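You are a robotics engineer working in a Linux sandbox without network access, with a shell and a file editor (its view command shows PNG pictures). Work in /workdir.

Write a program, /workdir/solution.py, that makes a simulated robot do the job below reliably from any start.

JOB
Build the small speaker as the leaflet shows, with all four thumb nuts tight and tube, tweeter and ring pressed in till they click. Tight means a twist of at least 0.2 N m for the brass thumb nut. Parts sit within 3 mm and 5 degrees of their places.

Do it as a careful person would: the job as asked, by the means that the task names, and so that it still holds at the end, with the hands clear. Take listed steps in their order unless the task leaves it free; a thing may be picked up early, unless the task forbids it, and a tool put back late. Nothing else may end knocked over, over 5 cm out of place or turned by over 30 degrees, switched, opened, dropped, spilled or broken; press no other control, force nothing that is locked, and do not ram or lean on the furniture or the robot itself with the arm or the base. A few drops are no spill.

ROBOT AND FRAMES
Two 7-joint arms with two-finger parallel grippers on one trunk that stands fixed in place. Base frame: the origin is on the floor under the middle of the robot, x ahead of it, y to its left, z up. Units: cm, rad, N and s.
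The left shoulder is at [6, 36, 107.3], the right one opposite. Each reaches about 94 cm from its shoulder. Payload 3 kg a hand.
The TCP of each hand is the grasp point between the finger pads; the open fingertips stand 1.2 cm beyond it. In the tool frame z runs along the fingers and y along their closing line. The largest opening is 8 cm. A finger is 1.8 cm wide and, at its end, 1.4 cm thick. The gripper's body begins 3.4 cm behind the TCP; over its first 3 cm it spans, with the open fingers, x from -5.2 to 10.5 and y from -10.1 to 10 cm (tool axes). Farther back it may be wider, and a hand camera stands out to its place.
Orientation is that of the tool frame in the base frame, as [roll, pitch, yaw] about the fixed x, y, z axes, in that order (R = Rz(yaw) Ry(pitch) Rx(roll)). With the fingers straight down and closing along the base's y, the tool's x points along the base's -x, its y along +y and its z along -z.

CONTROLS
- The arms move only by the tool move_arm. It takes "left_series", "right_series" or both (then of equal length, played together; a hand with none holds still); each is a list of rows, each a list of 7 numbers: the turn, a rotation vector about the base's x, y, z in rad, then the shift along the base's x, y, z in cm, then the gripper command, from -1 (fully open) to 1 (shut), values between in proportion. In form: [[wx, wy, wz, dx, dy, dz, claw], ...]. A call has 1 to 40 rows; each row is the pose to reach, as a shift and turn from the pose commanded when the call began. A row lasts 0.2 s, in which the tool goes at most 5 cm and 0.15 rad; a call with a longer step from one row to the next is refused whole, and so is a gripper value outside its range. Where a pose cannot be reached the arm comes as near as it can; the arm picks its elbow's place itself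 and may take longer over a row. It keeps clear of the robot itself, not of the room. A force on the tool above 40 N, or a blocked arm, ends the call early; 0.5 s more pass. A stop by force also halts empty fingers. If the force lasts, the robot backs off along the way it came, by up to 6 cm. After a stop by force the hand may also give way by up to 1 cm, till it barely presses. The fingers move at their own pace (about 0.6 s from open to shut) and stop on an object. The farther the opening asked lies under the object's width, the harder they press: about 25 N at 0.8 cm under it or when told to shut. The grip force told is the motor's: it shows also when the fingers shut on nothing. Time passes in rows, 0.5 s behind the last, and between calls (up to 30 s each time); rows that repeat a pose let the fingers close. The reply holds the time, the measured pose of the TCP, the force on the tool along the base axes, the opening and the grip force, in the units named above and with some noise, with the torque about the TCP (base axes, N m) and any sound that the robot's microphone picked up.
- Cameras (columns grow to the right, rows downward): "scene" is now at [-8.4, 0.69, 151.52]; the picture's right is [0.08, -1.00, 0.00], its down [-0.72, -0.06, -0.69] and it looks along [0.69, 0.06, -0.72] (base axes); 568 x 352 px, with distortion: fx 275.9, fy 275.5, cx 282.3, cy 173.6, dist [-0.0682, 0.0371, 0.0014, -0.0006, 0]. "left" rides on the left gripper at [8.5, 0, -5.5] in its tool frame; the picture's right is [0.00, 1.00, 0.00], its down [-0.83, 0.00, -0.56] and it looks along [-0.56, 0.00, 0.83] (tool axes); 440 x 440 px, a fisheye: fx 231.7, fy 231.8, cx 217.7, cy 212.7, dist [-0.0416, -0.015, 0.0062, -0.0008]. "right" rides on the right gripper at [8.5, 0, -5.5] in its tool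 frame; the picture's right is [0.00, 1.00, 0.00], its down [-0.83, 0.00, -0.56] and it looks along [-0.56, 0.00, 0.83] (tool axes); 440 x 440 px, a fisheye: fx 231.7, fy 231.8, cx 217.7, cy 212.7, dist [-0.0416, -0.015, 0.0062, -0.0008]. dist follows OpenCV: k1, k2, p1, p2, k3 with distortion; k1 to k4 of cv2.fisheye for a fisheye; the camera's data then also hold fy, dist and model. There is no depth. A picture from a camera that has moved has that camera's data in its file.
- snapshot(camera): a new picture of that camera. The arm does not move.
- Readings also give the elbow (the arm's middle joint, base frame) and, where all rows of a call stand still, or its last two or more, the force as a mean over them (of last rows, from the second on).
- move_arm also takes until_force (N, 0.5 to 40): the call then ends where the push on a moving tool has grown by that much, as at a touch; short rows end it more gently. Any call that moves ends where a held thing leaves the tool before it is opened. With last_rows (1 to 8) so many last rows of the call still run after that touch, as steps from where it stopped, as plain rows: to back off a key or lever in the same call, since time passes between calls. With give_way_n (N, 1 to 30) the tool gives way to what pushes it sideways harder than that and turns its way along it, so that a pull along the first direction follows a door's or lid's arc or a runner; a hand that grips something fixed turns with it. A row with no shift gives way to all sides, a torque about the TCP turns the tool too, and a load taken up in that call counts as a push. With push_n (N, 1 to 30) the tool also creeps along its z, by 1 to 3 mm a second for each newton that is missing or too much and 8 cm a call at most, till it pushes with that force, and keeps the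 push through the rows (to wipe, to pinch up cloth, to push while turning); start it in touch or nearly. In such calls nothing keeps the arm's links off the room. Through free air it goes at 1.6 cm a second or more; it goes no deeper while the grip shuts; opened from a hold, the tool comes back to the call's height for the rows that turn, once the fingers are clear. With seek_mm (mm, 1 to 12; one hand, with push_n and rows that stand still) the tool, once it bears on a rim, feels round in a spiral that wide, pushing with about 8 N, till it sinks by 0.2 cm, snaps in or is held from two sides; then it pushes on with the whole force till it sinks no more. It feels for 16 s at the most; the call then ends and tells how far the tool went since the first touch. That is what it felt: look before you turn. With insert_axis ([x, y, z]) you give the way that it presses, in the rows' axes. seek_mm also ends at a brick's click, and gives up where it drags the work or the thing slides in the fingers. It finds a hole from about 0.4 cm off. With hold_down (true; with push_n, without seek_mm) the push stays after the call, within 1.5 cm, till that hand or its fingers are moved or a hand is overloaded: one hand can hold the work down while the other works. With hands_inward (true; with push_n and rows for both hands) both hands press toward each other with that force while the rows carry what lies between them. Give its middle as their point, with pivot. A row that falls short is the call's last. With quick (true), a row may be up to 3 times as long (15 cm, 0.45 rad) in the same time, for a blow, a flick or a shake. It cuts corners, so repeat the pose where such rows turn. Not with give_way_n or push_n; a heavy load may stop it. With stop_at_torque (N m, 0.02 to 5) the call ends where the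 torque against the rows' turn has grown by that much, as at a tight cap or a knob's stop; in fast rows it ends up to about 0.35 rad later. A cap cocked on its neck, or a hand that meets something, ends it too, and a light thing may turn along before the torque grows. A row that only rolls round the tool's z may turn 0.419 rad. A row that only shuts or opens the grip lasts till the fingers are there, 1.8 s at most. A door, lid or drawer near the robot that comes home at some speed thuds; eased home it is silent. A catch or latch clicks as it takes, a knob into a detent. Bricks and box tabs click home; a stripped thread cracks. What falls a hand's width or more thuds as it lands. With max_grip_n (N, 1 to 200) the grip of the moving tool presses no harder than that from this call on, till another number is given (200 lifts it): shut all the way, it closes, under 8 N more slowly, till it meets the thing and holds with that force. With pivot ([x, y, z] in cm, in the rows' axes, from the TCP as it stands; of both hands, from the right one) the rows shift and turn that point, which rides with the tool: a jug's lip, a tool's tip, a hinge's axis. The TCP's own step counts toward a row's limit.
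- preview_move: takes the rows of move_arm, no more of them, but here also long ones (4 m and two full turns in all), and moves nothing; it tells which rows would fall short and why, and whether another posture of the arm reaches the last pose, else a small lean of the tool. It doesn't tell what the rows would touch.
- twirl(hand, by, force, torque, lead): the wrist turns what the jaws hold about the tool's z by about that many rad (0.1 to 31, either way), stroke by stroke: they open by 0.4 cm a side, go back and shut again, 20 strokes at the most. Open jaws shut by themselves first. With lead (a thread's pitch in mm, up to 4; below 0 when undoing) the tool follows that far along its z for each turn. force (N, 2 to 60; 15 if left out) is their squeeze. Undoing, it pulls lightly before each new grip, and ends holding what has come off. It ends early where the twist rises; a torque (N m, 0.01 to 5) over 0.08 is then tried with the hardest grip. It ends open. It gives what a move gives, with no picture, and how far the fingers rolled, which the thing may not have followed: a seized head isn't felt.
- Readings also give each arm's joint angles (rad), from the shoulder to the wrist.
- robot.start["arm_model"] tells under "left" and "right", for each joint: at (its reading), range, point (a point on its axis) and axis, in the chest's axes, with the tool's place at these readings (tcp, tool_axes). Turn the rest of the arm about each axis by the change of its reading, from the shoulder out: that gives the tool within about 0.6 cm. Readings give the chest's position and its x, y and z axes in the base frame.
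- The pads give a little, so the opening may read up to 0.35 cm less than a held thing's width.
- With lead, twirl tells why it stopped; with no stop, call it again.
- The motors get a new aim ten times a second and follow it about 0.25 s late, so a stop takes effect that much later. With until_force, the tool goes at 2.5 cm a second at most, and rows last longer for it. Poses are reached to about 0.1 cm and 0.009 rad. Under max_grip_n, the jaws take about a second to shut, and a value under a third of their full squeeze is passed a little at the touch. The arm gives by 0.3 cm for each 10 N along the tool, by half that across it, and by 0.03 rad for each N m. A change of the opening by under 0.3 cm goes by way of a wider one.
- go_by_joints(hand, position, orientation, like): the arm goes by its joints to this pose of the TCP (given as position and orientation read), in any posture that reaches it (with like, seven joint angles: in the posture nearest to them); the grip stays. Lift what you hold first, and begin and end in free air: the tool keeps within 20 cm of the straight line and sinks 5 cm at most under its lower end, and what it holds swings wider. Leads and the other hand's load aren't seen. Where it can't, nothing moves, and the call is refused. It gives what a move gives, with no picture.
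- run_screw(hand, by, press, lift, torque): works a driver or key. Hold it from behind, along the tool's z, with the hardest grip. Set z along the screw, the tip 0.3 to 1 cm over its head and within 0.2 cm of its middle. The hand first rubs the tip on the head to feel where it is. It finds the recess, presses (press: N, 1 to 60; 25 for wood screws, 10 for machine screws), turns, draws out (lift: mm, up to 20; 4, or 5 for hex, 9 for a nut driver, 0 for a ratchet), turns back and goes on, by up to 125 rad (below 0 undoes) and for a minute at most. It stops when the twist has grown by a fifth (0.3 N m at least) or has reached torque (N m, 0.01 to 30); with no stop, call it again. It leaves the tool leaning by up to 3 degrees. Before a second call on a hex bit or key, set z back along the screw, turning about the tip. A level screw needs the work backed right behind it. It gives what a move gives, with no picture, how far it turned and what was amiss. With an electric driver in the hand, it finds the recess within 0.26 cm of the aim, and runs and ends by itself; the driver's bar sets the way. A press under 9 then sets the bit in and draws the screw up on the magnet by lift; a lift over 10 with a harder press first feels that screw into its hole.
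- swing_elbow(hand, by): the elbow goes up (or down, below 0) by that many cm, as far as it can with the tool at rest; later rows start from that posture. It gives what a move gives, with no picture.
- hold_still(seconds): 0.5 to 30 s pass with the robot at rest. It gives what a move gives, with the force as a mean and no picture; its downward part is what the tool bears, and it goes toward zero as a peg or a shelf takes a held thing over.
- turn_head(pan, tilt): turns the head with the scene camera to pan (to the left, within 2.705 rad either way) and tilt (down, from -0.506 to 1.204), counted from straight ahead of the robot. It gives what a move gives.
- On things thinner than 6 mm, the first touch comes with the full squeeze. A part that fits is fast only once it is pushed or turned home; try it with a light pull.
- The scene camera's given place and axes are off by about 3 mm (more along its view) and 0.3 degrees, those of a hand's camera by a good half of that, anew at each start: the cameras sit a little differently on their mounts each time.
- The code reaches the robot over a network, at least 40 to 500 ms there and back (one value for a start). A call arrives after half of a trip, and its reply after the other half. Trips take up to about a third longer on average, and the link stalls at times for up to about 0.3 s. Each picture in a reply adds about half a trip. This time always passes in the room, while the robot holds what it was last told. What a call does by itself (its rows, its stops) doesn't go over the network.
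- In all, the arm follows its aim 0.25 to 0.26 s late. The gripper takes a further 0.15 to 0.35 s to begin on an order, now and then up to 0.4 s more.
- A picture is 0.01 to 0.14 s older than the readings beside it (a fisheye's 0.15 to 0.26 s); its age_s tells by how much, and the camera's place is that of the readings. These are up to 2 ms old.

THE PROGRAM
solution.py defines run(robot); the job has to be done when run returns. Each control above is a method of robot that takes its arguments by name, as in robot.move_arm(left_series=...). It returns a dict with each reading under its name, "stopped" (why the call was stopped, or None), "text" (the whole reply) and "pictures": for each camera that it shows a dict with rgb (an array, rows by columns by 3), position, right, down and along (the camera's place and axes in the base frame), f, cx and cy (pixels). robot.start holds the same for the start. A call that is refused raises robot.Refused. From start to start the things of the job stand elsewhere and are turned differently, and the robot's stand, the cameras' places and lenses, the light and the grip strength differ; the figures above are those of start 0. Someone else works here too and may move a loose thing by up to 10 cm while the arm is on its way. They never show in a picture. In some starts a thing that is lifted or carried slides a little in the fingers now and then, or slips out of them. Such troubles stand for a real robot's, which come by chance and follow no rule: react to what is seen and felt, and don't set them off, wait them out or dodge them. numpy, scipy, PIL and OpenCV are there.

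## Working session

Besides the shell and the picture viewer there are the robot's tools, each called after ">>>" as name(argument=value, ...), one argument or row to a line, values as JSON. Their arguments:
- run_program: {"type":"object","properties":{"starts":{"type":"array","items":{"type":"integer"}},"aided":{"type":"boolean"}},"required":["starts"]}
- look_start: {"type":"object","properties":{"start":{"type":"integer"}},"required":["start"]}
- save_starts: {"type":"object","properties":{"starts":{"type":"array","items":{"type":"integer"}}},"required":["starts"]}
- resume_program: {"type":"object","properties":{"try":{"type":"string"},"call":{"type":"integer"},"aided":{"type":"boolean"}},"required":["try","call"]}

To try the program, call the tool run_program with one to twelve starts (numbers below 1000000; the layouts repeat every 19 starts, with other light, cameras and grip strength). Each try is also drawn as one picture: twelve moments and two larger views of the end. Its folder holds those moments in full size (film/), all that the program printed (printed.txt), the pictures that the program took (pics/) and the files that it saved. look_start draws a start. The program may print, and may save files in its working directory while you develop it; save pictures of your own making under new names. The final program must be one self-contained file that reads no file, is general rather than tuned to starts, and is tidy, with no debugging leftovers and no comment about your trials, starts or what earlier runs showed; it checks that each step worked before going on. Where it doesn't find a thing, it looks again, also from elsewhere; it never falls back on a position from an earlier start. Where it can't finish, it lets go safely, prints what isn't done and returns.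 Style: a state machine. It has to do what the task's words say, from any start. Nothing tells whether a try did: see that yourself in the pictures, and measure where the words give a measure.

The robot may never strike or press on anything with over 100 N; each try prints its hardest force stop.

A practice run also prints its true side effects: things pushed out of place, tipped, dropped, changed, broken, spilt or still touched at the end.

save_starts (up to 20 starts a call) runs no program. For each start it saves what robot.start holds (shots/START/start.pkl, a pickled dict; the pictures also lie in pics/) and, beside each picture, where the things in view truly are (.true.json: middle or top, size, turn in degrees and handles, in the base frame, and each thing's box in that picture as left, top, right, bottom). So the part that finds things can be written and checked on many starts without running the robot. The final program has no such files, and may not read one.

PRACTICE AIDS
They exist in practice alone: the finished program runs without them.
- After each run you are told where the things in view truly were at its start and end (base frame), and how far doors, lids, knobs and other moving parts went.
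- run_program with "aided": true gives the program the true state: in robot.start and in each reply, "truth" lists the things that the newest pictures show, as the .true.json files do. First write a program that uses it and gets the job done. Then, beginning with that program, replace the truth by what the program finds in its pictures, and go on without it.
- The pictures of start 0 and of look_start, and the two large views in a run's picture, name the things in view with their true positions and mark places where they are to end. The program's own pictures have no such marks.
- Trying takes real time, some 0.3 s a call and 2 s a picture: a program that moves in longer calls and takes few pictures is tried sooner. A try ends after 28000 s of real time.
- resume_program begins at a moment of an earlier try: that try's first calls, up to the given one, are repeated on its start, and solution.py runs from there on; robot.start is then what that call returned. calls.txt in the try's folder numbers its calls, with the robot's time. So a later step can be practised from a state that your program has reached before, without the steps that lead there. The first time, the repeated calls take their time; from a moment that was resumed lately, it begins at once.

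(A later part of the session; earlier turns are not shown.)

View /tmp/m.png

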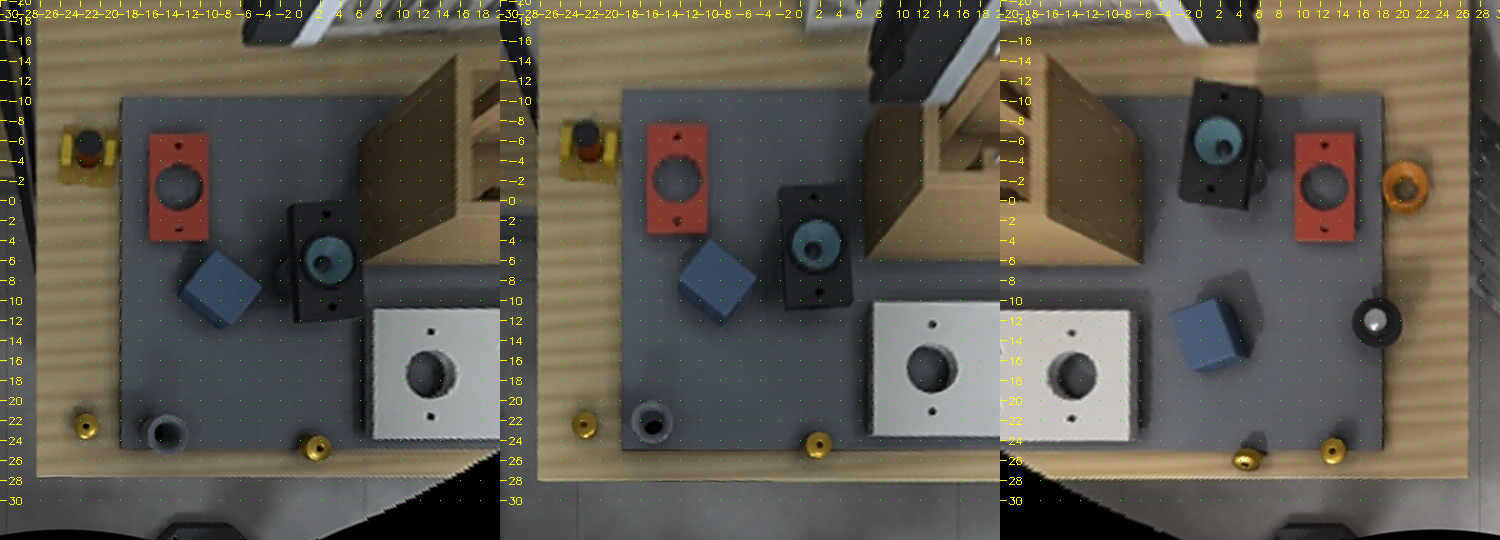

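```bash
cd /workdir; ls; ls -la dev dev/src; wc -l dev/src/*
```

```text
dev
pics
runs
shots
solution.py
start0
dev:
total 108
drwxr-xr-x 3 agent agent  4096 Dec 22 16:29 .
drwxr-xr-x 7 agent agent  4096 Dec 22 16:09 ..
-rw-r--r-- 1 agent agent  1232 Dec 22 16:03 a.py
-rw-r--r-- 1 agent agent   333 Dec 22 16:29 b.py
-rw-r--r-- 1 agent agent 11893 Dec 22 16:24 cal.pkl
-rw-r--r-- 1 agent agent  2360 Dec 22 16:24 cal.py
-rw-r--r-- 1 agent agent  2240 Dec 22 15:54 cam.py
-rw-r--r-- 1 agent agent  2765 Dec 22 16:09 collect.py
-rw-r--r-- 1 agent agent   158 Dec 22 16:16 data.py
-rw-r--r-- 1 agent agent   614 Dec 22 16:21 ed.py
-rw-r--r-- 1 agent agent 27889 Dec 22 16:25 fp.pkl
-rw-r--r-- 1 agent agent  1092 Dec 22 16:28 lib.py
-rw-r--r-- 1 agent agent  1234 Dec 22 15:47 mont.py
-rw-r--r-- 1 agent agent  2018 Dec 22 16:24 parts.py
drwxr-xr-x 2 agent agent  4096 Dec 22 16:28 src
-rw-r--r-- 1 agent agent   718 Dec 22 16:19 t.py
-rw-r--r-- 1 agent agent   900 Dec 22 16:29 t_close.py
-rw-r--r-- 1 agent agent   797 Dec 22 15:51 tab.py
-rw-r--r-- 1 agent agent  1237 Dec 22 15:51 x_base.py

dev/src:
total 52
drwxr-xr-x 2 agent agent 4096 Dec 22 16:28 .
drwxr-xr-x 3 agent agent 4096 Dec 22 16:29 ..
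-rw-r--r-- 1 agent agent 2243 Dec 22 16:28 10_geometry.py
-rw-r--r-- 1 agent agent 9947 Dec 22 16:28 20_solids.py
-rw-r--r-- 1 agent agent 8230 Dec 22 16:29 30_views.py
-rw-r--r-- 1 agent agent 7653 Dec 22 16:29 40_fit.py
-rw-r--r-- 1 agent agent 7915 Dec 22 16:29 50_search.py
   97 dev/src/10_geometry.py
  192 dev/src/20_solids.py
  169 dev/src/30_views.py
  143 dev/src/40_fit.py
  155 dev/src/50_search.py
  756 total
```

```bash
cd /workdir/dev; cat src/10_geometry.py src/20_solids.py
```

```text
import itertools
import math

import cv2
import numpy as np

cv2.setNumThreads(1)

# ---------------------------------------------------------------- geometry

EX, EY, UP = np.eye(3)


def turn(vector):
    return cv2.Rodrigues(np.asarray(vector, float))[0]


def turn_of(matrix):
    return cv2.Rodrigues(np.ascontiguousarray(matrix))[0].ravel()


def norm(v):
    return float(np.linalg.norm(v))


def unit(v):
    return v / (np.linalg.norm(v, axis=-1, keepdims=True) + 1e-12)


def flat(v):
    return np.array([v[0], v[1], 0.0])


def wrap(angle, period=2 * math.pi):
    return (angle + period / 2) % period - period / 2


def swing(a, b):
    """The shortest rotation vector that takes direction a to direction b."""
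    axis = np.cross(a, b)
    return unit(axis) * math.atan2(norm(axis), a @ b)


class Pose:
    """A rigid placement: position p (cm) and rotation matrix R."""

    def __init__(self, p=(0, 0, 0), R=None):
        self.p = np.array(p, float)
        self.R = np.eye(3) if R is None else R

    def __matmul__(self, other):
        return Pose(self.p + self.R @ other.p, self.R @ other.R)

    def __call__(self, points):
        return np.asarray(points, float) @ self.R.T + self.p

    def local(self, points):
        return (np.asarray(points, float) - self.p) @ self.R

    def inverse(self):
        return Pose(-self.p @ self.R, self.R.T)

    def shifted(self, by):
        return Pose(self.p + by, self.R)

    def turned(self, by):
        return Pose(self.p, turn(by) @ self.R)

    def at_height(self, z):
        return Pose([self.p[0], self.p[1], z], self.R)

    def levelled(self):
        return self.turned(swing(self.axis, UP))

    def angle_to(self, other):
        return math.acos(min(1.0, max(-1.0, (np.sum(self.R * other.R) - 1) / 2)))

    def toward(self, other, share):
        return Pose(self.p + (other.p - self.p) * share, turn(turn_of(other.R @ self.R.T) * share) @ self.R)

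    @property
    def axis(self):
        return self.R[:, 2]

    @property
    def yaw(self):
        return math.atan2(self.R[1, 0], self.R[0, 0])

    @property
    def tilt(self):
        return math.acos(min(1.0, max(-1.0, self.R[2, 2])))


def standing(p, yaw=0.0):
    return Pose(p, turn(UP * yaw))


# ---------------------------------------------------------------- shapes of the things

(AIR, WOOD, STEEL, WHITE, BLACK, BLUE, RED, TEAL, BRASS, ORANGE, GREY, OCHRE, YELLOW, COPPER,
 FELT, PINE) = range(16)


def block(stuff, half_x, half_y, z0, z1, x=0.0, y=0.0):
    return 0, stuff, x, y, z0, z1, half_x, half_y


def cone(stuff, r0, r1, z0, z1, x=0.0, y=0.0):
    return 1, stuff, x, y, z0, z1, r0, r1


def curve(stuff, r0, r1, z0, z1):
    """A cone that stands for a rounded surface: its rims are no edges."""
    return 2, stuff, 0.0, 0.0, z0, z1, r0, r1


def rod(stuff, r, z0, z1, x=0.0, y=0.0):
    return cone(stuff, r, r, z0, z1, x, y)


class Solid:
    """A body of upright blocks and cones. Later shapes override earlier ones; AIR cuts away."""

    def __init__(self, *shapes, step=0.25):
        self.shapes = shapes
        self.step = step
        kind, stuff, self.x, self.y, self.z0, self.z1, self.a, self.b = np.array(shapes, float).T
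        self.round = kind > 0
        self.stuff = np.append(AIR, stuff).astype(int)
        self.slope = (self.b - self.a) / (self.z1 - self.z0)
        full = stuff != AIR
        wide = np.maximum(self.a, self.b)
        half = np.c_[np.where(self.round, wide, self.a), np.where(self.round, wide, self.b)]
        self.low = np.c_[np.c_[self.x, self.y] - half, self.z0][full].min(0)
        self.high = np.c_[np.c_[self.x, self.y] + half, self.z1][full].max(0)
        self.middle = (self.low + self.high) / 2
        self.radius = norm(self.high - self.middle)
        self._creases = None
        self._skin = None

    def shape_at(self, points):
        """Number (from 1) of the last shape that holds each point."""
        x, y, z = (points[..., i, None] for i in range(3))
        x, y = x - self.x, y - self.y
        inside = np.where(self.round, np.hypot(x, y) < self.a + self.slope * (z - self.z0),
                          (abs(x) < self.a) & (abs(y) < self.b)) & (z >= self.z0) & (z < self.z1)
        return (inside * np.arange(1, len(self.x) + 1, dtype=np.uint8)).max(-1)

    def stuff_at(self, points):
        return self.stuff[self.shape_at(points)]

    def cast(self, eye, rays):
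        """Depth and stuff of the first hit of each ray (inf and AIR for a miss)."""
        dx, dy, dz = (np.where(abs(c) < 1e-9, 1e-9, c)[:, None] for c in rays.T)
        ox, oy = eye[0] - self.x, eye[1] - self.y

        def slab(low, high, d):
            return np.minimum(low / d, high / d), np.maximum(low / d, high / d)

        x0, x1 = slab(-self.a - ox, self.a - ox, dx)
        y0, y1 = slab(-self.b - oy, self.b - oy, dy)
        z0, z1 = slab(self.z0 - eye[2], self.z1 - eye[2], dz)
        r, dr = self.a + self.slope * (eye[2] - self.z0), self.slope * dz
        qa = dx * dx + dy * dy - dr * dr
        qb = ox * dx + oy * dy - r * dr
        root = np.sqrt(np.maximum(qb * qb - qa * (ox * ox + oy * oy - r * r), 0))
        c0, c1 = slab(-qb - root, -qb + root, qa)
        c0, c1 = (np.where(qa > 0, c0, np.where(dr > 0, c1, -1e9)),
                  np.where(qa > 0, c1, np.where(dr > 0, 1e9, c0)))
        enter = np.maximum(z0, np.where(self.round, c0, np.maximum(x0, y0)))
        leave = np.minimum(z1, np.where(self.round, c1, np.minimum(x1, y1)))
        marks = np.c_[enter, leave].astype(np.float32) + 1e-3
        found = np.zeros(marks.shape, np.uint8)
        for k, stuff in enumerate(self.stuff[1:]):
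            found[(marks > enter[:, k, None]) & (marks < leave[:, k, None])] = stuff
        marks[(found == AIR) | (marks < 0)] = np.inf
        first = (np.arange(len(rays)), marks.argmin(1))
        return marks[first], np.where(np.isfinite(marks[first]), found[first], AIR)

    def _spaced(self, length, least=2):
        n = max(least, round(length / self.step))
        return (np.arange(n) + 0.5) / n

    @property
    def creases(self):
        """Points on the sharp edges, with their tangents and the directions toward the air."""
        if self._creases is None:
            points, tangents = [], []
            for kind, _, x, y, z0, z1, a, b in self.shapes:
                if kind:
                    for r, z in ((a, z0), (b, z1)) if kind == 1 else ():
                        t = self._spaced(2 * math.pi * r, 12) * 2 * math.pi
                        points.append(np.c_[x + r * np.cos(t), y + r * np.sin(t), z + 0 * t])
                        tangents.append(np.c_[-np.sin(t), np.cos(t), 0 * t])
                    continue
                half = np.array([a, b, (z1 - z0) / 2])
                for k, s, t in itertools.product(range(3), (-1, 1), (-1, 1)):
                    run = self._spaced(2 * half[k]) * 2 - 1
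                    points.append(np.roll(np.c_[run, s + 0 * run, t + 0 * run], k, 1) * half + [x, y, (z0 + z1) / 2])
                    tangents.append(np.tile(np.eye(3)[k], (len(run), 1)))
            points, tangents = np.vstack(points), np.vstack(tangents)
            once = np.unique(points.round(3), axis=0, return_index=True)[1]
            points, tangents = points[once], tangents[once]
            u = unit(np.cross(tangents, np.where(abs(tangents[:, 2:]) > 0.5, EX, UP)))
            t = (np.arange(24)[:, None, None] + 0.5) * math.pi / 12
            around = np.cos(t) * u + np.sin(t) * np.cross(tangents, u)
            stuff = self.stuff_at(points + 0.01 * around)
            air = stuff == AIR
            mixed = stuff.max(0) != np.where(air, 99, stuff).min(0)
            sharp = (air.sum(0) > 0) & (air.sum(0) < 24) & (mixed | (abs(air.sum(0) - 12) > 2))
            self._creases = points[sharp], tangents[sharp], unit((around * air[..., None]).sum(0))[sharp]
        return self._creases

    def outlines(self, eye):
        """As creases, with the lines added where the cones' sides turn away from the eye."""
        parts = [self.creases]
        for (kind, stuff, x, y, z0, z1, a, b), slope in zip(self.shapes, self.slope):
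            share = (a + slope * (eye[2] - z0)) / (math.hypot(eye[0] - x, eye[1] - y) + 1e-9)
            if not kind or stuff == AIR or abs(share) >= 1:
                continue
            run = self._spaced(z1 - z0, 1)[:, None]
            for side in (-1, 1):
                t = math.atan2(eye[1] - y, eye[0] - x) + side * math.acos(share)
                out = np.array([math.cos(t), math.sin(t), 0])
                line = (b - a) * out + (z1 - z0) * UP
                parts.append(([x, y, z0] + a * out + run * line, 0 * run + line / norm(line), 0 * run + out))
        return [np.vstack(column) for column in zip(*parts)]

    @property
    def skin(self):
        """Points that cover the body, for tests of clearance."""
        if self._skin is None:
            axes = [np.linspace(a + 0.02, b - 0.02, max(2, round((b - a) / 0.8))) for a, b in zip(self.low, self.high)]
            grid = np.stack(np.meshgrid(*axes), -1).reshape(-1, 3)
            self._skin = np.vstack([self.creases[0], grid[self.stuff_at(grid) != AIR]])
        return self._skin


STUD_X, BAY_Y, PEG_Y = 4.1, 8.5, 2.4
TUBE_X, TWEETER_X = -2.9, 2.37
FLOOR, RIM, STUD_TOP = 1.2, 8.0, 11.0
STUDS = [(x * STUD_X, y * BAY_Y) for y in (1, -1) for x in (1, -1)]

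CABINET = Solid(
    block(WOOD, 6.25, 14, 0, RIM), block(AIR, 5.05, 12.8, FLOOR, RIM),
    *[block(WOOD, 0.875, 1.0, FLOOR, RIM, math.copysign(4.175, x), y) for x, y in STUDS],
    *[rod(STEEL, 0.3, RIM, STUD_TOP, x, y) for x, y in STUDS],
    *[rod(BLACK, 0.5, FLOOR, 1.6, 0, y) for y in (PEG_Y, -PEG_Y)],
    *[rod(STEEL, 0.2, 1.6, 2.3, 0, y) for y in (PEG_Y, -PEG_Y)], step=0.6)
MAT = Solid(block(FELT, 17.5, 38.0, 0, 0.8), step=1.5)
BAFFLE = Solid(
    block(WHITE, 6.25, 14, 0, 0.9), rod(AIR, 1.52, 0, 0.9, TWEETER_X), rod(AIR, 1.33, 0, 0.9, TUBE_X),
    *[rod(AIR, 2.37, 0, 0.9, 0, y) for y in (BAY_Y, -BAY_Y)],
    *[rod(AIR, 0.35, 0, 0.9, x, y) for x, y in STUDS], step=0.4)
BOARD = Solid(
    block(OCHRE, 2.9, 3.0, 0, 0.14), *[rod(AIR, 0.24, 0, 0.14, 0, y) for y in (PEG_Y, -PEG_Y)],
    *[block(YELLOW, 0.45, 1.25, 0.14, 0.96, x) for x in (2.2, -2.2)],
    rod(BLACK, 1.3, 0.14, 0.3), rod(COPPER, 1.2, 0.3, 1.7), rod(BLACK, 1.3, 1.7, 1.83))
PAD = Solid(block(BLUE, 2.85, 2.35, 0, 2.42), step=0.3)
GASKET = Solid(
    block(RED, 5.2, 2.89, 0, 0.25), rod(AIR, 2.39, 0, 0.25), *[rod(AIR, 0.36, 0, 0.25, x) for x in (STUD_X, -STUD_X)],
    step=0.3)
WOOFER = Solid(
    rod(STEEL, 2.0, 0, 1.8), curve(BLACK, 1.7, 2.25, 1.8, 3.4), block(BLACK, 5.2, 2.9, 3.4, 4.2),
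    curve(BLACK, 2.55, 2.3, 4.2, 4.42), curve(TEAL, 0.8, 2.08, 3.0, 4.2), cone(AIR, 0.7, 2.03, 3.15, 4.2),
    curve(AIR, 2.03, 2.25, 4.2, 4.42), curve(BLACK, 0.7, 0.3, 3.15, 3.5),
    *[rod(AIR, 0.36, 3.4, 4.2, x) for x in (STUD_X, -STUD_X)], step=0.3)
NUT = Solid(rod(BRASS, 0.75, 0, 0.35), rod(BRASS, 1.2, 0.35, 1.38), rod(AIR, 0.3, 0, 1.38), step=0.15)
TUBE = Solid(
    rod(GREY, 1.27, 0, 3.6), rod(GREY, 1.79, 3.6, 4.47), rod(AIR, 1.02, 0, 3.8), curve(AIR, 1.02, 1.5, 3.8, 4.47),
    step=0.2)
TWEETER = Solid(
    rod(STEEL, 1.45, 0, 1.6), rod(BLACK, 2.3, 1.6, 2.45), rod(BLACK, 1.22, 2.45, 3.15),
    cone(STEEL, 1.03, 0.99, 3.15, 3.21), curve(STEEL, 0.99, 0.7, 3.21, 3.52), curve(STEEL, 0.7, 0.1, 3.52, 3.7),
    step=0.2)
RING = Solid(rod(ORANGE, 2.24, 0, 1.28), rod(AIR, 1.32, 0, 0.65), curve(AIR, 1.32, 2.15, 0.65, 1.28), step=0.2)


def hand_blocks(gap):
    """The hand at this opening as blocks in the tool frame: fingers first, then body, camera and wrist."""
    finger = [(0.9, 0.0, 1.4, -0.7, 1.2), (1.0, 0.7, 1.95, -1.5, -0.7), (1.05, 1.2, 2.5, -2.3, -1.5),
              (1.05, 0.8, 2.6, -3.4, -2.3)]
    return [block(BLACK, hx, (y1 - y0) / 2, z0, z1, 0, side * (gap + y0 + y1) / 2)
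            for hx, y0, y1, z0, z1 in finger for side in (1, -1)] + [
        block(WHITE, 1.7, 10.1, -4.0, -3.4), block(WHITE, 2.7, 10.2, -10.0, -3.9),
        block(BLACK, 1.4, 1.8, -8.3, -4.5, -3.8), block(BLACK, 1.7, 1.5, -8.6, -4.9, 9.3),
        block(BLACK, 2.7, 0.8, -10.0, -7.0, 5.3), block(WHITE, 5.0, 5.0, -24.0, -10.0)]
```

```bash
cd /workdir/dev; cat src/30_views.py src/40_fit.py src/50_search.py
```

```text
# ---------------------------------------------------------------- pictures

CAMERA_PITCH = math.atan2(8.5, 12.5)
CAMERA_MOUNT = Pose([8.5, 0, -5.5], turn(-EY * CAMERA_PITCH) @ turn(UP * math.pi / 2))

VIVID = (BLUE, RED, TEAL, BRASS, ORANGE, OCHRE, YELLOW)
# Mean and spread of each stuff's tones (see View.raw_tones).
TONES = {
    WOOD: ((4.6, 0.195, 0.355), (0.45, 0.03, 0.045)), STEEL: ((4.85, 0.01, 0.03), (0.35, 0.035, 0.06)),
    WHITE: ((5.2, 0.02, 0.06), (0.22, 0.02, 0.025)), BLACK: ((3.78, 0.0, 0.0), (0.19, 0.035, 0.04)),
    BLUE: ((4.25, -0.18, -0.15), (0.3, 0.035, 0.035)), RED: ((4.52, 0.77, 0.25), (0.25, 0.07, 0.045)),
    TEAL: ((4.34, -0.27, -0.04), (0.28, 0.045, 0.03)), BRASS: ((4.66, 0.255, 0.95), (0.35, 0.045, 0.17)),
    ORANGE: ((4.8, 0.44, 0.85), (0.28, 0.05, 0.2)), GREY: ((4.2, -0.01, 0.0), (0.42, 0.03, 0.045)),
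    OCHRE: ((4.55, 0.24, 0.65), (0.3, 0.03, 0.09)), YELLOW: ((4.85, 0.19, 1.08), (0.28, 0.03, 0.17)),
    COPPER: ((4.1, 0.66, 0.95), (0.25, 0.12, 0.25)), FELT: ((4.38, -0.015, -0.01), (0.22, 0.022, 0.022)),
    PINE: ((4.8, 0.145, 0.315), (0.28, 0.025, 0.035)),
}


def sample(image, pixels, smooth=cv2.INTER_LINEAR):
    """The image's values at an array of (column, row) places."""
    places = pixels.reshape(-1, 2).astype(np.float32)
    padded = np.resize(places, (len(places) // 1024 + 1, 1024, 2)) if len(places) else np.zeros((1, 1, 2), np.float32)
    values = cv2.remap(image, padded, None, smooth)
    return values.reshape(-1, *image.shape[2:])[:len(places)].reshape(*pixels.shape[:-1], *image.shape[2:])


def look_up(layers, layer, pixels):
    rows, columns = layers.shape[1:]
    places = (pixels + 0.5).astype(np.int32)
    return layers[layer, places[..., 1].clip(0, rows - 1), places[..., 0].clip(0, columns - 1)]


class Camera:
    """What has been learnt of one camera: how it sits on its mount, and its colour cast."""

    def __init__(self):
        self.seat = Pose()
        self.white = np.zeros(3)
        self.masks = {}


class View:
    """One picture with its geometry."""

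    def __init__(self, picture, camera, gap=None):
        self.camera = camera
        self.rgb = np.asarray(picture["rgb"], np.uint8)
        u, _, vt = np.linalg.svd(np.array([picture["right"], picture["down"], picture["along"]], float).T)
        self.told = Pose(picture["position"], u @ vt)
        self.tool = self.told @ CAMERA_MOUNT.inverse()
        self.focus = np.array([picture["f"], picture.get("fy", picture["f"])], float)
        self.centre = np.array([picture["cx"], picture["cy"]], float)
        self.k = np.append(np.array(picture.get("dist", []), float), np.zeros(5))
        self.fisheye = picture.get("model") == "fisheye"
        self.free = self._free_pixels(gap)
        self._slopes = None
        self._odds = None
        self._gaps = None

    @property
    def pose(self):
        return self.told @ self.camera.seat

    def _distort(self, q):
        k = self.k
        if self.fisheye:
            r = np.hypot(q[..., 0], q[..., 1]) + 1e-12
            t = np.minimum(np.arctan2(r, q[..., 2]), 1.5)
            s = t * t
            return q[..., :2] * (t * (1 + s * (k[0] + s * (k[1] + s * (k[2] + s * k[3])))) / r)[..., None]
        x, y = (np.clip(q[..., i] / np.maximum(q[..., 2], 1e-3), -2, 2) for i in (0, 1))
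        s = x * x + y * y
        g = 1 + s * (k[0] + s * (k[1] + s * k[4]))
        return np.stack([x * g + 2 * k[2] * x * y + k[3] * (s + 2 * x * x),
                         y * g + k[2] * (s + 2 * y * y) + 2 * k[3] * x * y], -1)

    def project(self, points):
        return self._distort(self.pose.local(points)) * self.focus + self.centre

    def _own_rays(self, pixels):
        goal = (np.asarray(pixels, float) - self.centre) / self.focus
        m = goal.copy()
        for _ in range(7):
            t = np.linalg.norm(m, axis=-1, keepdims=True) + 1e-12
            q = np.concatenate([m * np.sin(t) / t, np.cos(t)] if self.fisheye else [m, 1 + 0 * t], -1)
            m += goal - self._distort(q)
        return unit(q)

    def rays(self, pixels):
        return self._own_rays(pixels) @ self.pose.R.T

    def _free_pixels(self, gap):
        """1 where the picture shows the room, 0 on the robot's own hand and outside the lens."""
        key = None if gap is None else round(gap * 5)
        if key not in self.camera.masks:
            rows, columns = self.rgb.shape[:2]
            free = np.zeros((rows, columns), np.uint8)
            free[3:-3, 3:-3] = 1
            if gap is not None:
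                pixels = np.stack(np.meshgrid(np.arange(0.5, columns, 2), np.arange(0.5, rows, 2)), -1)
                rays = self._own_rays(pixels).reshape(-1, 3)
                depth, _ = Solid(*hand_blocks(gap)[:10]).cast(CAMERA_MOUNT.p, rays @ CAMERA_MOUNT.R.T)
                clear = (np.isinf(depth) & (rays[:, 2] > 0.5)).reshape(pixels.shape[:2]).astype(np.uint8)
                free &= cv2.erode(cv2.resize(clear, (columns, rows)), np.ones((11, 11), np.uint8))
            self.camera.masks[key] = free
        return self.camera.masks[key]

    def shows(self, points, others=()):
        """Which of the points are in the picture and not hidden by the other (solid, pose) pairs."""
        seen = sample(self.free, self.project(points), cv2.INTER_NEAREST) > 0
        eye = self.pose.p
        far = np.linalg.norm(points - eye, axis=1)
        rays = (points - eye) / far[:, None]
        for solid, pose in others:
            middle = pose(solid.middle) - eye
            along = np.clip(rays @ middle, 0, far)
            near = seen & (np.linalg.norm(rays * along[:, None] - middle, axis=1) < solid.radius)
            if near.any():
                seen[near] = solid.cast(pose.local(eye), rays[near] @ pose.R)[0] > far[near] - 0.3
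        return seen

    @property
    def slopes(self):
        """Gradients of linear light along the columns and the rows, and the light itself."""
        if self._slopes is None:
            light = cv2.GaussianBlur((self.rgb.astype(np.float32) / 255) ** 2.2, (0, 0), 0.6)
            light = cv2.transform(light, np.array([[0.35, 0.5, 0.15], [1, -1, 0], [0.5, 0.5, -1]]))
            self._slopes = [cv2.Scharr(light, cv2.CV_32F, *order, scale=1 / 32) for order in ((1, 0), (0, 1))]
            self._slopes.append(light[..., 0] + 0.01)
        return self._slopes

    def raw_tones(self):
        """Log brightness, red over green, and green over blue."""
        r, g, b = cv2.split(np.log(cv2.GaussianBlur(self.rgb.astype(np.float32), (0, 0), 0.7) + 12))
        return cv2.merge([(r + g) / 2, r - g, g - b])

    @property
    def odds(self):
        """For each stuff and pixel, how far the colour speaks for it against the background: -100 to 100."""
        if self._odds is None:
            tones = cv2.split(self.raw_tones() - self.camera.white.astype(np.float32))

            def likeness(stuff):
                mean, spread = TONES[stuff]
                return -3 * np.log1p(sum(((t - m) / s) ** 2 for t, m, s in zip(tones, mean, spread)) / 5)

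            rest = np.maximum.reduce([likeness(stuff) for stuff in (FELT, PINE, WOOD, WHITE)])
            self._odds = np.zeros((len(TONES) + 1, *self.free.shape), np.int8)
            for stuff in TONES:
                self._odds[stuff] = np.clip(likeness(stuff) - np.maximum(rest, -4.5) + 0.5, -2, 2) * 50 * self.free
        return self._odds

    @property
    def gaps(self):
        """For each of eight directions and each pixel, the distance to the nearest such edge, in quarter pixels."""
        if self._gaps is None:
            gx, gy, light = self.slopes
            gain = (3000 / light ** 0.75)[..., None]
            edges = cv2.Canny((gx * gain).astype(np.int16), (gy * gain).astype(np.int16), 55, 90, L2gradient=True) > 0
            doubled = np.arctan2(2 * (gx * gy).sum(2), (gx * gx - gy * gy).sum(2))
            self._gaps = np.zeros((8, *edges.shape), np.uint8)
            for k in range(8):
                chosen = edges & (np.cos(doubled - k * math.pi / 4) > 0.72)
                far = cv2.distanceTransform((~chosen).astype(np.uint8), cv2.DIST_L2, 3)
                self._gaps[k] = np.where(self.free, np.minimum(far * 4, 254), 255)
        return self._gaps


# ---------------------------------------------------------------- fitting shapes to pictures

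EDGE_BIAS = 0.25  # pixels by which an edge seems to lie toward its bright side


class Trace:
    """The visible edges of a solid in one view, and the picture's edges found across them."""

    def __init__(self, view, solid, pose, others=()):
        self.view = view
        eye = pose.local(view.pose.p)
        points, tangents, outs = solid.outlines(eye)
        probes = points + 0.015 * outs - eye
        far = np.linalg.norm(probes, axis=1)
        keep = solid.cast(eye, probes / far[:, None])[0] > far - 0.01
        self.possible = int(keep.sum())
        keep[keep] = view.shows(pose(points[keep]), others)
        self.points, tangents = pose(points[keep]), tangents[keep] @ pose.R.T
        places = view.project(self.points + np.vstack([np.zeros(3), 0.01 * np.eye(3)])[:, None])
        self.pixels = places[0]
        rates = (places[1:] - self.pixels) * 100
        self.along = unit(np.einsum("nk,knu->nu", tangents, rates))
        self.across = self.along[:, ::-1] * [1, -1]
        self.rate = np.einsum("nu,knu->nk", self.across, rates)
        aside = unit(self.rate) @ pose.R * 1.5 / (np.linalg.norm(self.rate, axis=1, keepdims=True) + 1e-6)
        depth, stuff = solid.cast(eye, unit(np.vstack([points[keep] - aside, points[keep] + aside]) - eye))
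        depth, self.sides = np.minimum(depth, 1e3).reshape(2, -1), stuff.reshape(2, -1)
        plain = np.where(abs(depth[0] - depth[1]) > 0.5, 0.6, 0.35) * np.where(self.sides[0] == BLACK, 0.4, 1.0)
        self.weight = np.where(self.sides[0] != self.sides[1], 1.0, plain)

    def measure(self, reach):
        """Look so many pixels to both sides; note the place and the worth of every edge found."""
        steps = np.arange(-reach - 0.5, reach + 0.6, 0.5)
        places = self.pixels[:, None] + steps[:, None] * self.across[:, None]
        gx, gy, light = (sample(g, places, cv2.INTER_CUBIC) for g in self.view.slopes)
        nx, ny = self.across[:, 0, None, None], self.across[:, 1, None, None]
        across = gx * nx + gy * ny
        power, stray = np.linalg.norm(across, axis=2), np.linalg.norm(gx * ny - gy * nx, axis=2)[:, 1:-1]
        a, b, c = power[:, :-2], power[:, 1:-1], power[:, 2:]
        light = light[:, 1:-1].clip(0.01)
        clean = np.maximum(b * b - 3 * stray * stray, 0) * 900 / light ** 1.5
        self.worth = ((b > a) & (b >= c)) * clean / (clean + 1.0)
        self.offset = steps[1:-1] + np.clip(0.25 * (c - a) / np.maximum(2 * b - a - c, 1e-6), -0.3, 0.3)
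        for stuff, other, side in ((*self.sides, -1), (*self.sides[::-1], 1)):
            beside = places[:, 1:-1] + side * 2 * self.across[:, None]
            odds = look_up(self.view.odds, np.where(stuff == AIR, other, stuff)[:, None], beside) / 100
            sense = np.where(stuff == AIR, -1.0 * np.isin(other, VIVID), np.isin(stuff, VIVID + (BLACK,)))
            self.worth *= np.clip(1 + 0.8 * sense[:, None] * odds, 0, 1)
        self.light = across[:, 1:-1, 0] / light
        self.offset -= EDGE_BIAS * np.tanh(5 * self.light)
        return self

    def match(self, moved, spread):
        """For edges that have moved so far: where the picture wants them, and how surely."""
        near = self.worth * np.exp(-0.5 * ((self.offset - moved[:, None]) / spread) ** 2)
        total = near.sum(1)
        return (near * self.offset).sum(1) / (total + 1e-9), self.weight * total / (total + 0.25)

    def support(self, spread=0.8):
        return (self.worth * np.exp(-0.5 * (self.offset / spread) ** 2)).max(1)

    def jacobian(self, about):
        return np.c_[self.rate, np.cross(self.points - about, self.rate)]


def stiffness(shift, rotation, axes=np.eye(3)):
    """The weight of a belief about a pose, from its spreads along and about the given axes."""
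    frame = np.kron(np.eye(2), axes)
    spreads = np.append(np.broadcast_to(shift, 3), np.broadcast_to(rotation, 3))
    return frame @ np.diag(spreads ** -2.0) @ frame.T


LOOSE = stiffness(1.0, 0.4)
LEVEL = stiffness(1.0, (0.001, 0.001, 0.4))


def fit(solid, pose, views, others=(), belief=LOOSE, prior=None, reaches=(5, 2.5, 2)):
    """Move the solid till its edges lie on those of the pictures, held to the prior by the belief."""
    prior = prior or pose
    for reach in reaches:
        traces = [Trace(view, solid, pose, others).measure(reach + 1) for view in views]
        middle = pose(solid.middle)
        jacobians = [trace.jacobian(middle) for trace in traces]
        back = np.append(prior(solid.middle) - middle, turn_of(prior.R @ pose.R.T))
        step = np.zeros(6)
        for spread in np.geomspace(reach * 0.5, max(0.6, reach * 0.2), 6):
            normal, side = belief.copy(), belief @ back
            for trace, jacobian in zip(traces, jacobians):
                wanted, sure = trace.match(jacobian @ step, spread)
                weighted = jacobian.T * (sure / (0.6 + spread ** 2))
                normal += weighted @ jacobian
                side += weighted @ wanted
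            step = np.linalg.solve(normal, side)
        R = turn(step[3:]) @ pose.R
        pose = Pose(middle + step[:3] - R @ solid.middle, R)
    return pose


def edge_support(solid, pose, views, others=()):
    """The share of the solid's visible edges that the pictures confirm."""
    traces = [Trace(view, solid, pose, others).measure(2) for view in views]
    return sum(t.weight @ t.support() for t in traces) / (sum(t.weight.sum() for t in traces) + 3)


def calibrate(camera, views, bodies):
    """Find the camera's seat together with the poses of the level (solid, pose) pairs that its views show."""
    bodies = list(bodies)
    size = 6 + 6 * len(bodies)
    for reach in (7, 4, 2.5, 2):
        rows = []
        for view, (k, (solid, pose)) in itertools.product(views, enumerate(bodies)):
            trace = Trace(view, solid, pose, bodies[:k] + bodies[k + 1:]).measure(reach + 1)
            jacobian = np.zeros((len(trace.points), size))
            jacobian[:, :6] = -trace.jacobian(view.pose.p) @ np.kron(np.eye(2), view.pose.R)
            jacobian[:, 6 * k + 6:6 * k + 12] = trace.jacobian(pose.p)
            rows.append((trace, jacobian))
        belief = np.kron(np.eye(len(bodies) + 1), LEVEL)
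        belief[:6, :6] = stiffness(0.15, 0.003)
        back = np.concatenate([-camera.seat.p, -turn_of(camera.seat.R)]
                              + [np.append(np.zeros(3), swing(pose.axis, UP)) for _, pose in bodies])
        step = np.zeros(size)
        for spread in np.geomspace(reach * 0.5, max(0.6, reach * 0.2), 6):
            normal, side = belief.copy(), belief @ back
            for trace, jacobian in rows:
                wanted, sure = trace.match(jacobian @ step, spread)
                weighted = jacobian.T * (sure / (0.6 + spread ** 2))
                normal += weighted @ jacobian
                side += weighted @ wanted
            step = np.linalg.solve(normal, side)
        steps = step.reshape(-1, 2, 3)
        camera.seat = camera.seat @ Pose(steps[0, 0], turn(steps[0, 1]))
        bodies = [(solid, pose.shifted(shift).turned(by)) for (solid, pose), (shift, by) in zip(bodies, steps[1:])]
    return [pose for _, pose in bodies]


def balance(camera, views, baffle):
    """Learn the camera's colour cast from the white baffle."""
    spots = baffle([(x, y, 0.9) for x in (-5, -2, 2, 5) for y in (-12.5, -5, -3, 3, 5, 12.5)])
    tones = np.vstack([sample(view.raw_tones(), view.project(spots))[view.shows(spots)] for view in views])
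    if len(tones) > 10:
        camera.white = (np.median(tones, 0) - TONES[WHITE][0]) * [0.5, 1, 1]


# ---------------------------------------------------------------- finding things

class Kind:
    """A kind of part: its shape, its telling colour, how it is gripped and how it can lie."""

    def __init__(self, name, solid, colour, width, grip_z, lies=None):
        self.name = name
        self.solid = solid
        self.colour = colour
        self.width = width
        self.grip_z = grip_z
        self.round = lies is None
        spins = [turn(UP * a) for a in np.radians(np.arange(0, 360, 30 if self.round else 15))]
        half = spins[:1 if self.round else 12]
        if self.round:
            lies = [EY * math.radians(a) for a in (22, 44, 66, 88, 112, 140)]
        self.upright = half
        self.fallen = [spin @ turn(lie) for lie in lies for spin in spins] + [spin @ turn(EY * math.pi) for spin in half]


def face_points(view, solid, pose, others, count):
    """Evenly spread points of the solid that the view shows, their stuffs, and the area that each stands for."""
    eye = pose.local(view.pose.p)
    ahead = unit(solid.middle - eye)
    u = unit(np.cross(ahead, EX if abs(ahead[0]) < 0.8 else EY))
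    axes = np.array([u, np.cross(ahead, u)])
    corners = np.array(list(itertools.product(*zip(solid.low, solid.high)))) - eye
    spread = corners @ axes.T / np.maximum(corners @ ahead, 1.0)[:, None]
    low, size = spread.min(0), np.ptp(spread, axis=0)
    run = (np.arange(count) + 0.5) / count
    rays = unit(ahead + (low + size * np.stack(np.meshgrid(run, run), -1).reshape(-1, 2)) @ axes)
    depth, stuff = solid.cast(eye, rays)
    hit = stuff != AIR
    points = pose(eye + rays[hit] * depth[hit, None])
    seen = view.shows(points, others)
    return points[seen], stuff[hit][seen], size.prod() * (norm(solid.middle - eye) / count) ** 2, int(hit.sum())


class Sighting:
    """How well the pictures bear out a solid at a pose."""

    def __init__(self, solid, pose, views, others=()):
        self.pose = pose
        self.score = self.shown = 0.0
        edges, colours = np.array([0, 3.0]), np.array([0, 3.0])
        for view in views:
            points, stuff, area, whole = face_points(view, solid, pose, others, 36)
            if not len(points):
                continue
            odds = look_up(view.odds, stuff, view.project(points)) / 100
            trace = Trace(view, solid, pose, others).measure(2)
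            good, weight = trace.weight @ trace.support(), trace.weight.sum()
            self.score += area * odds.sum() + 1.5 * solid.step * (good - 0.35 * weight)
            self.shown += len(points) / whole
            edges += good, weight
            colours += (odds > -0.2).sum(), len(odds)
        self.edges, self.colour = edges[0] / edges[1], colours[0] / colours[1]

    @property
    def fair(self):
        return self.edges > 0.4 and self.colour > 0.65 and self.shown > 0.4

    @property
    def good(self):
        return self.edges > 0.58 and self.colour > 0.85 and self.shown > 0.7


def slide(solid, pose, views, others, shifts, grain):
    """The best of the given shifts of a pose, with a rough score."""
    total = np.zeros(len(shifts))
    middle = pose(solid.middle)
    for view in views:
        points, stuff, area, _ = face_points(view, solid, pose, others, 13)
        if not len(points):
            continue
        moves = (view.project(middle + shifts) - view.project(middle))[:, None].astype(np.float32)
        total += look_up(view.odds, stuff, view.project(points).astype(np.float32) + moves).sum(1) * area / 100
        trace = Trace(view, solid, pose, others)
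        every = len(trace.points) // 70 + 1
        across = trace.across[::every]
        bins = np.round(np.arctan2(across[:, 1], across[:, 0]) * 8 / math.pi).astype(int) % 8
        spread = max(1.0, 0.6 * grain * view.focus[0] / norm(middle - view.pose.p))
        worth = np.append(np.exp(-0.5 * (np.arange(255) / 4 / spread) ** 2) - 0.45, 0)
        gaps = look_up(view.gaps, bins, trace.pixels[::every].astype(np.float32) + moves)
        total += worth[gaps] @ trace.weight[::every] * 1.5 * solid.step * every
    return total.max(), pose.shifted(shifts[total.argmax()])


def resting(solid, R, spot):
    """The pose in which the solid, turned by R, has its middle over the spot and its lowest point level with it."""
    middle = R @ solid.middle
    return Pose(spot - [middle[0], middle[1], (solid.creases[0] @ R[2]).min()], R)


def best_pose(solid, turns, spot, views, others=(), radius=1.5, heights=(-0.5, 0.2), keep=4, belief=LOOSE, grain=0.3):
    """Try the solid in all these turns about a spot; the best sighting after fitting."""
    run = np.arange(-round(radius / grain), round(radius / grain) + 1) * grain
    shifts = np.array([s for s in itertools.product(run, run, heights) if math.hypot(s[0], s[1]) < radius + grain / 2])
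    rough = sorted((slide(solid, resting(solid, R, spot), views, others, shifts, grain) for R in turns),
                   key=lambda found: -found[0])
    return max((Sighting(solid, fit(solid, pose, views, others, belief, reaches=(8, 5, 3, 2)), views, others)
                for _, pose in rough[:keep]), key=lambda sighting: sighting.score)


def identify(kind, spot, views, others=(), thorough=True):
    """How a part of this kind lies about the spot: upright, else in any way."""
    best = best_pose(kind.solid, kind.upright, spot, views, others, radius=1.8, keep=2)
    if thorough or not best.good:
        if best.colour > 0.6:
            spot = np.append(best.pose(kind.solid.middle)[:2], spot[2])
        other = best_pose(kind.solid, kind.fallen, spot, views, others, keep=6)
        if other.score > best.score + (0.03 * abs(best.score) if other.pose.tilt > 2.4 else 0):
            best = other
    return best


def blobs(kind, views, middle, half, others=(), cell=0.3):
    """Spots on the level of the middle, up to half from it, where the colours hint at this kind; best first."""
    solid = kind.solid
    size = (solid.high[0] + solid.high[1]) / 2
    xs, ys = (np.arange(-h, h + cell, cell) for h in np.broadcast_to(half, 2) + size)
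    grid = middle + np.stack(np.meshgrid(xs, ys, [0.0], indexing="ij"), -1)[:, :, 0]
    points = grid.reshape(-1, 3) + UP * 0.7 * solid.high[2]
    total, count = np.zeros((len(points), 2)), np.full((len(points), 1), 0.3)
    for view in views:
        seen = view.shows(points, others)[:, None]
        pixels = view.project(points)
        match = {stuff: look_up(view.odds, stuff, pixels) > 0 for stuff in set(solid.stuff) | {BLACK}}
        hints = np.c_[np.any([match[stuff] for stuff in set(solid.stuff)], 0), match[kind.colour]]
        if kind.colour == GREY:
            ring = 4 * size * view.focus[0] / np.linalg.norm(points - view.pose.p, axis=1)
            edged = sum(look_up(view.gaps, k, pixels) < ring for k in range(8)) / 8
            hints = ((look_up(view.odds, GREY, pixels) > -60) * edged ** 2 * (0.6 + 0.4 * match[BLACK]))[:, None]
        total += seen * hints
        count += seen
    shares = (total / count).reshape(*grid.shape[:2], 2)
    heat = np.sqrt(cv2.GaussianBlur(shares, (0, 0), 0.7 * size / cell, borderType=cv2.BORDER_CONSTANT).prod(2))
    peaks = (heat >= cv2.dilate(heat, np.ones((5, 5), np.uint8))) & (heat > 0.13)
    return list(grid[peaks][np.argsort(-heat[peaks])])


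QUARTER = math.pi / 2
KINDS = {kind.name: kind for kind in (
    Kind("gasket", GASKET, RED, 5.8, 0.95, [EX * 0.5, EY * 0.3, EY * 0.8]),
    Kind("pad", PAD, BLUE, 4.8, 2.9, [EX * QUARTER, EY * QUARTER, EX * 0.6, EY * 0.6]),
    Kind("woofer", WOOFER, BLACK, 5.8, 4.3, [EX * 1.31, EY * 0.82]),
    Kind("ring", RING, ORANGE, 4.5, 1.5),
    Kind("board", BOARD, OCHRE, 2.6, 2.0, [EX * 0.8, EY * 0.8, EX * 2.35, EY * 2.6]),
    Kind("tweeter", TWEETER, BLACK, 4.6, 3.0),
    Kind("nut", NUT, BRASS, 2.45, 1.7),
    Kind("tube", TUBE, GREY, 3.6, 5.0),
    Kind("baffle", BAFFLE, WHITE, 2.45, 1.35, [EX * 0.3, EY * 0.15]),
)}
```

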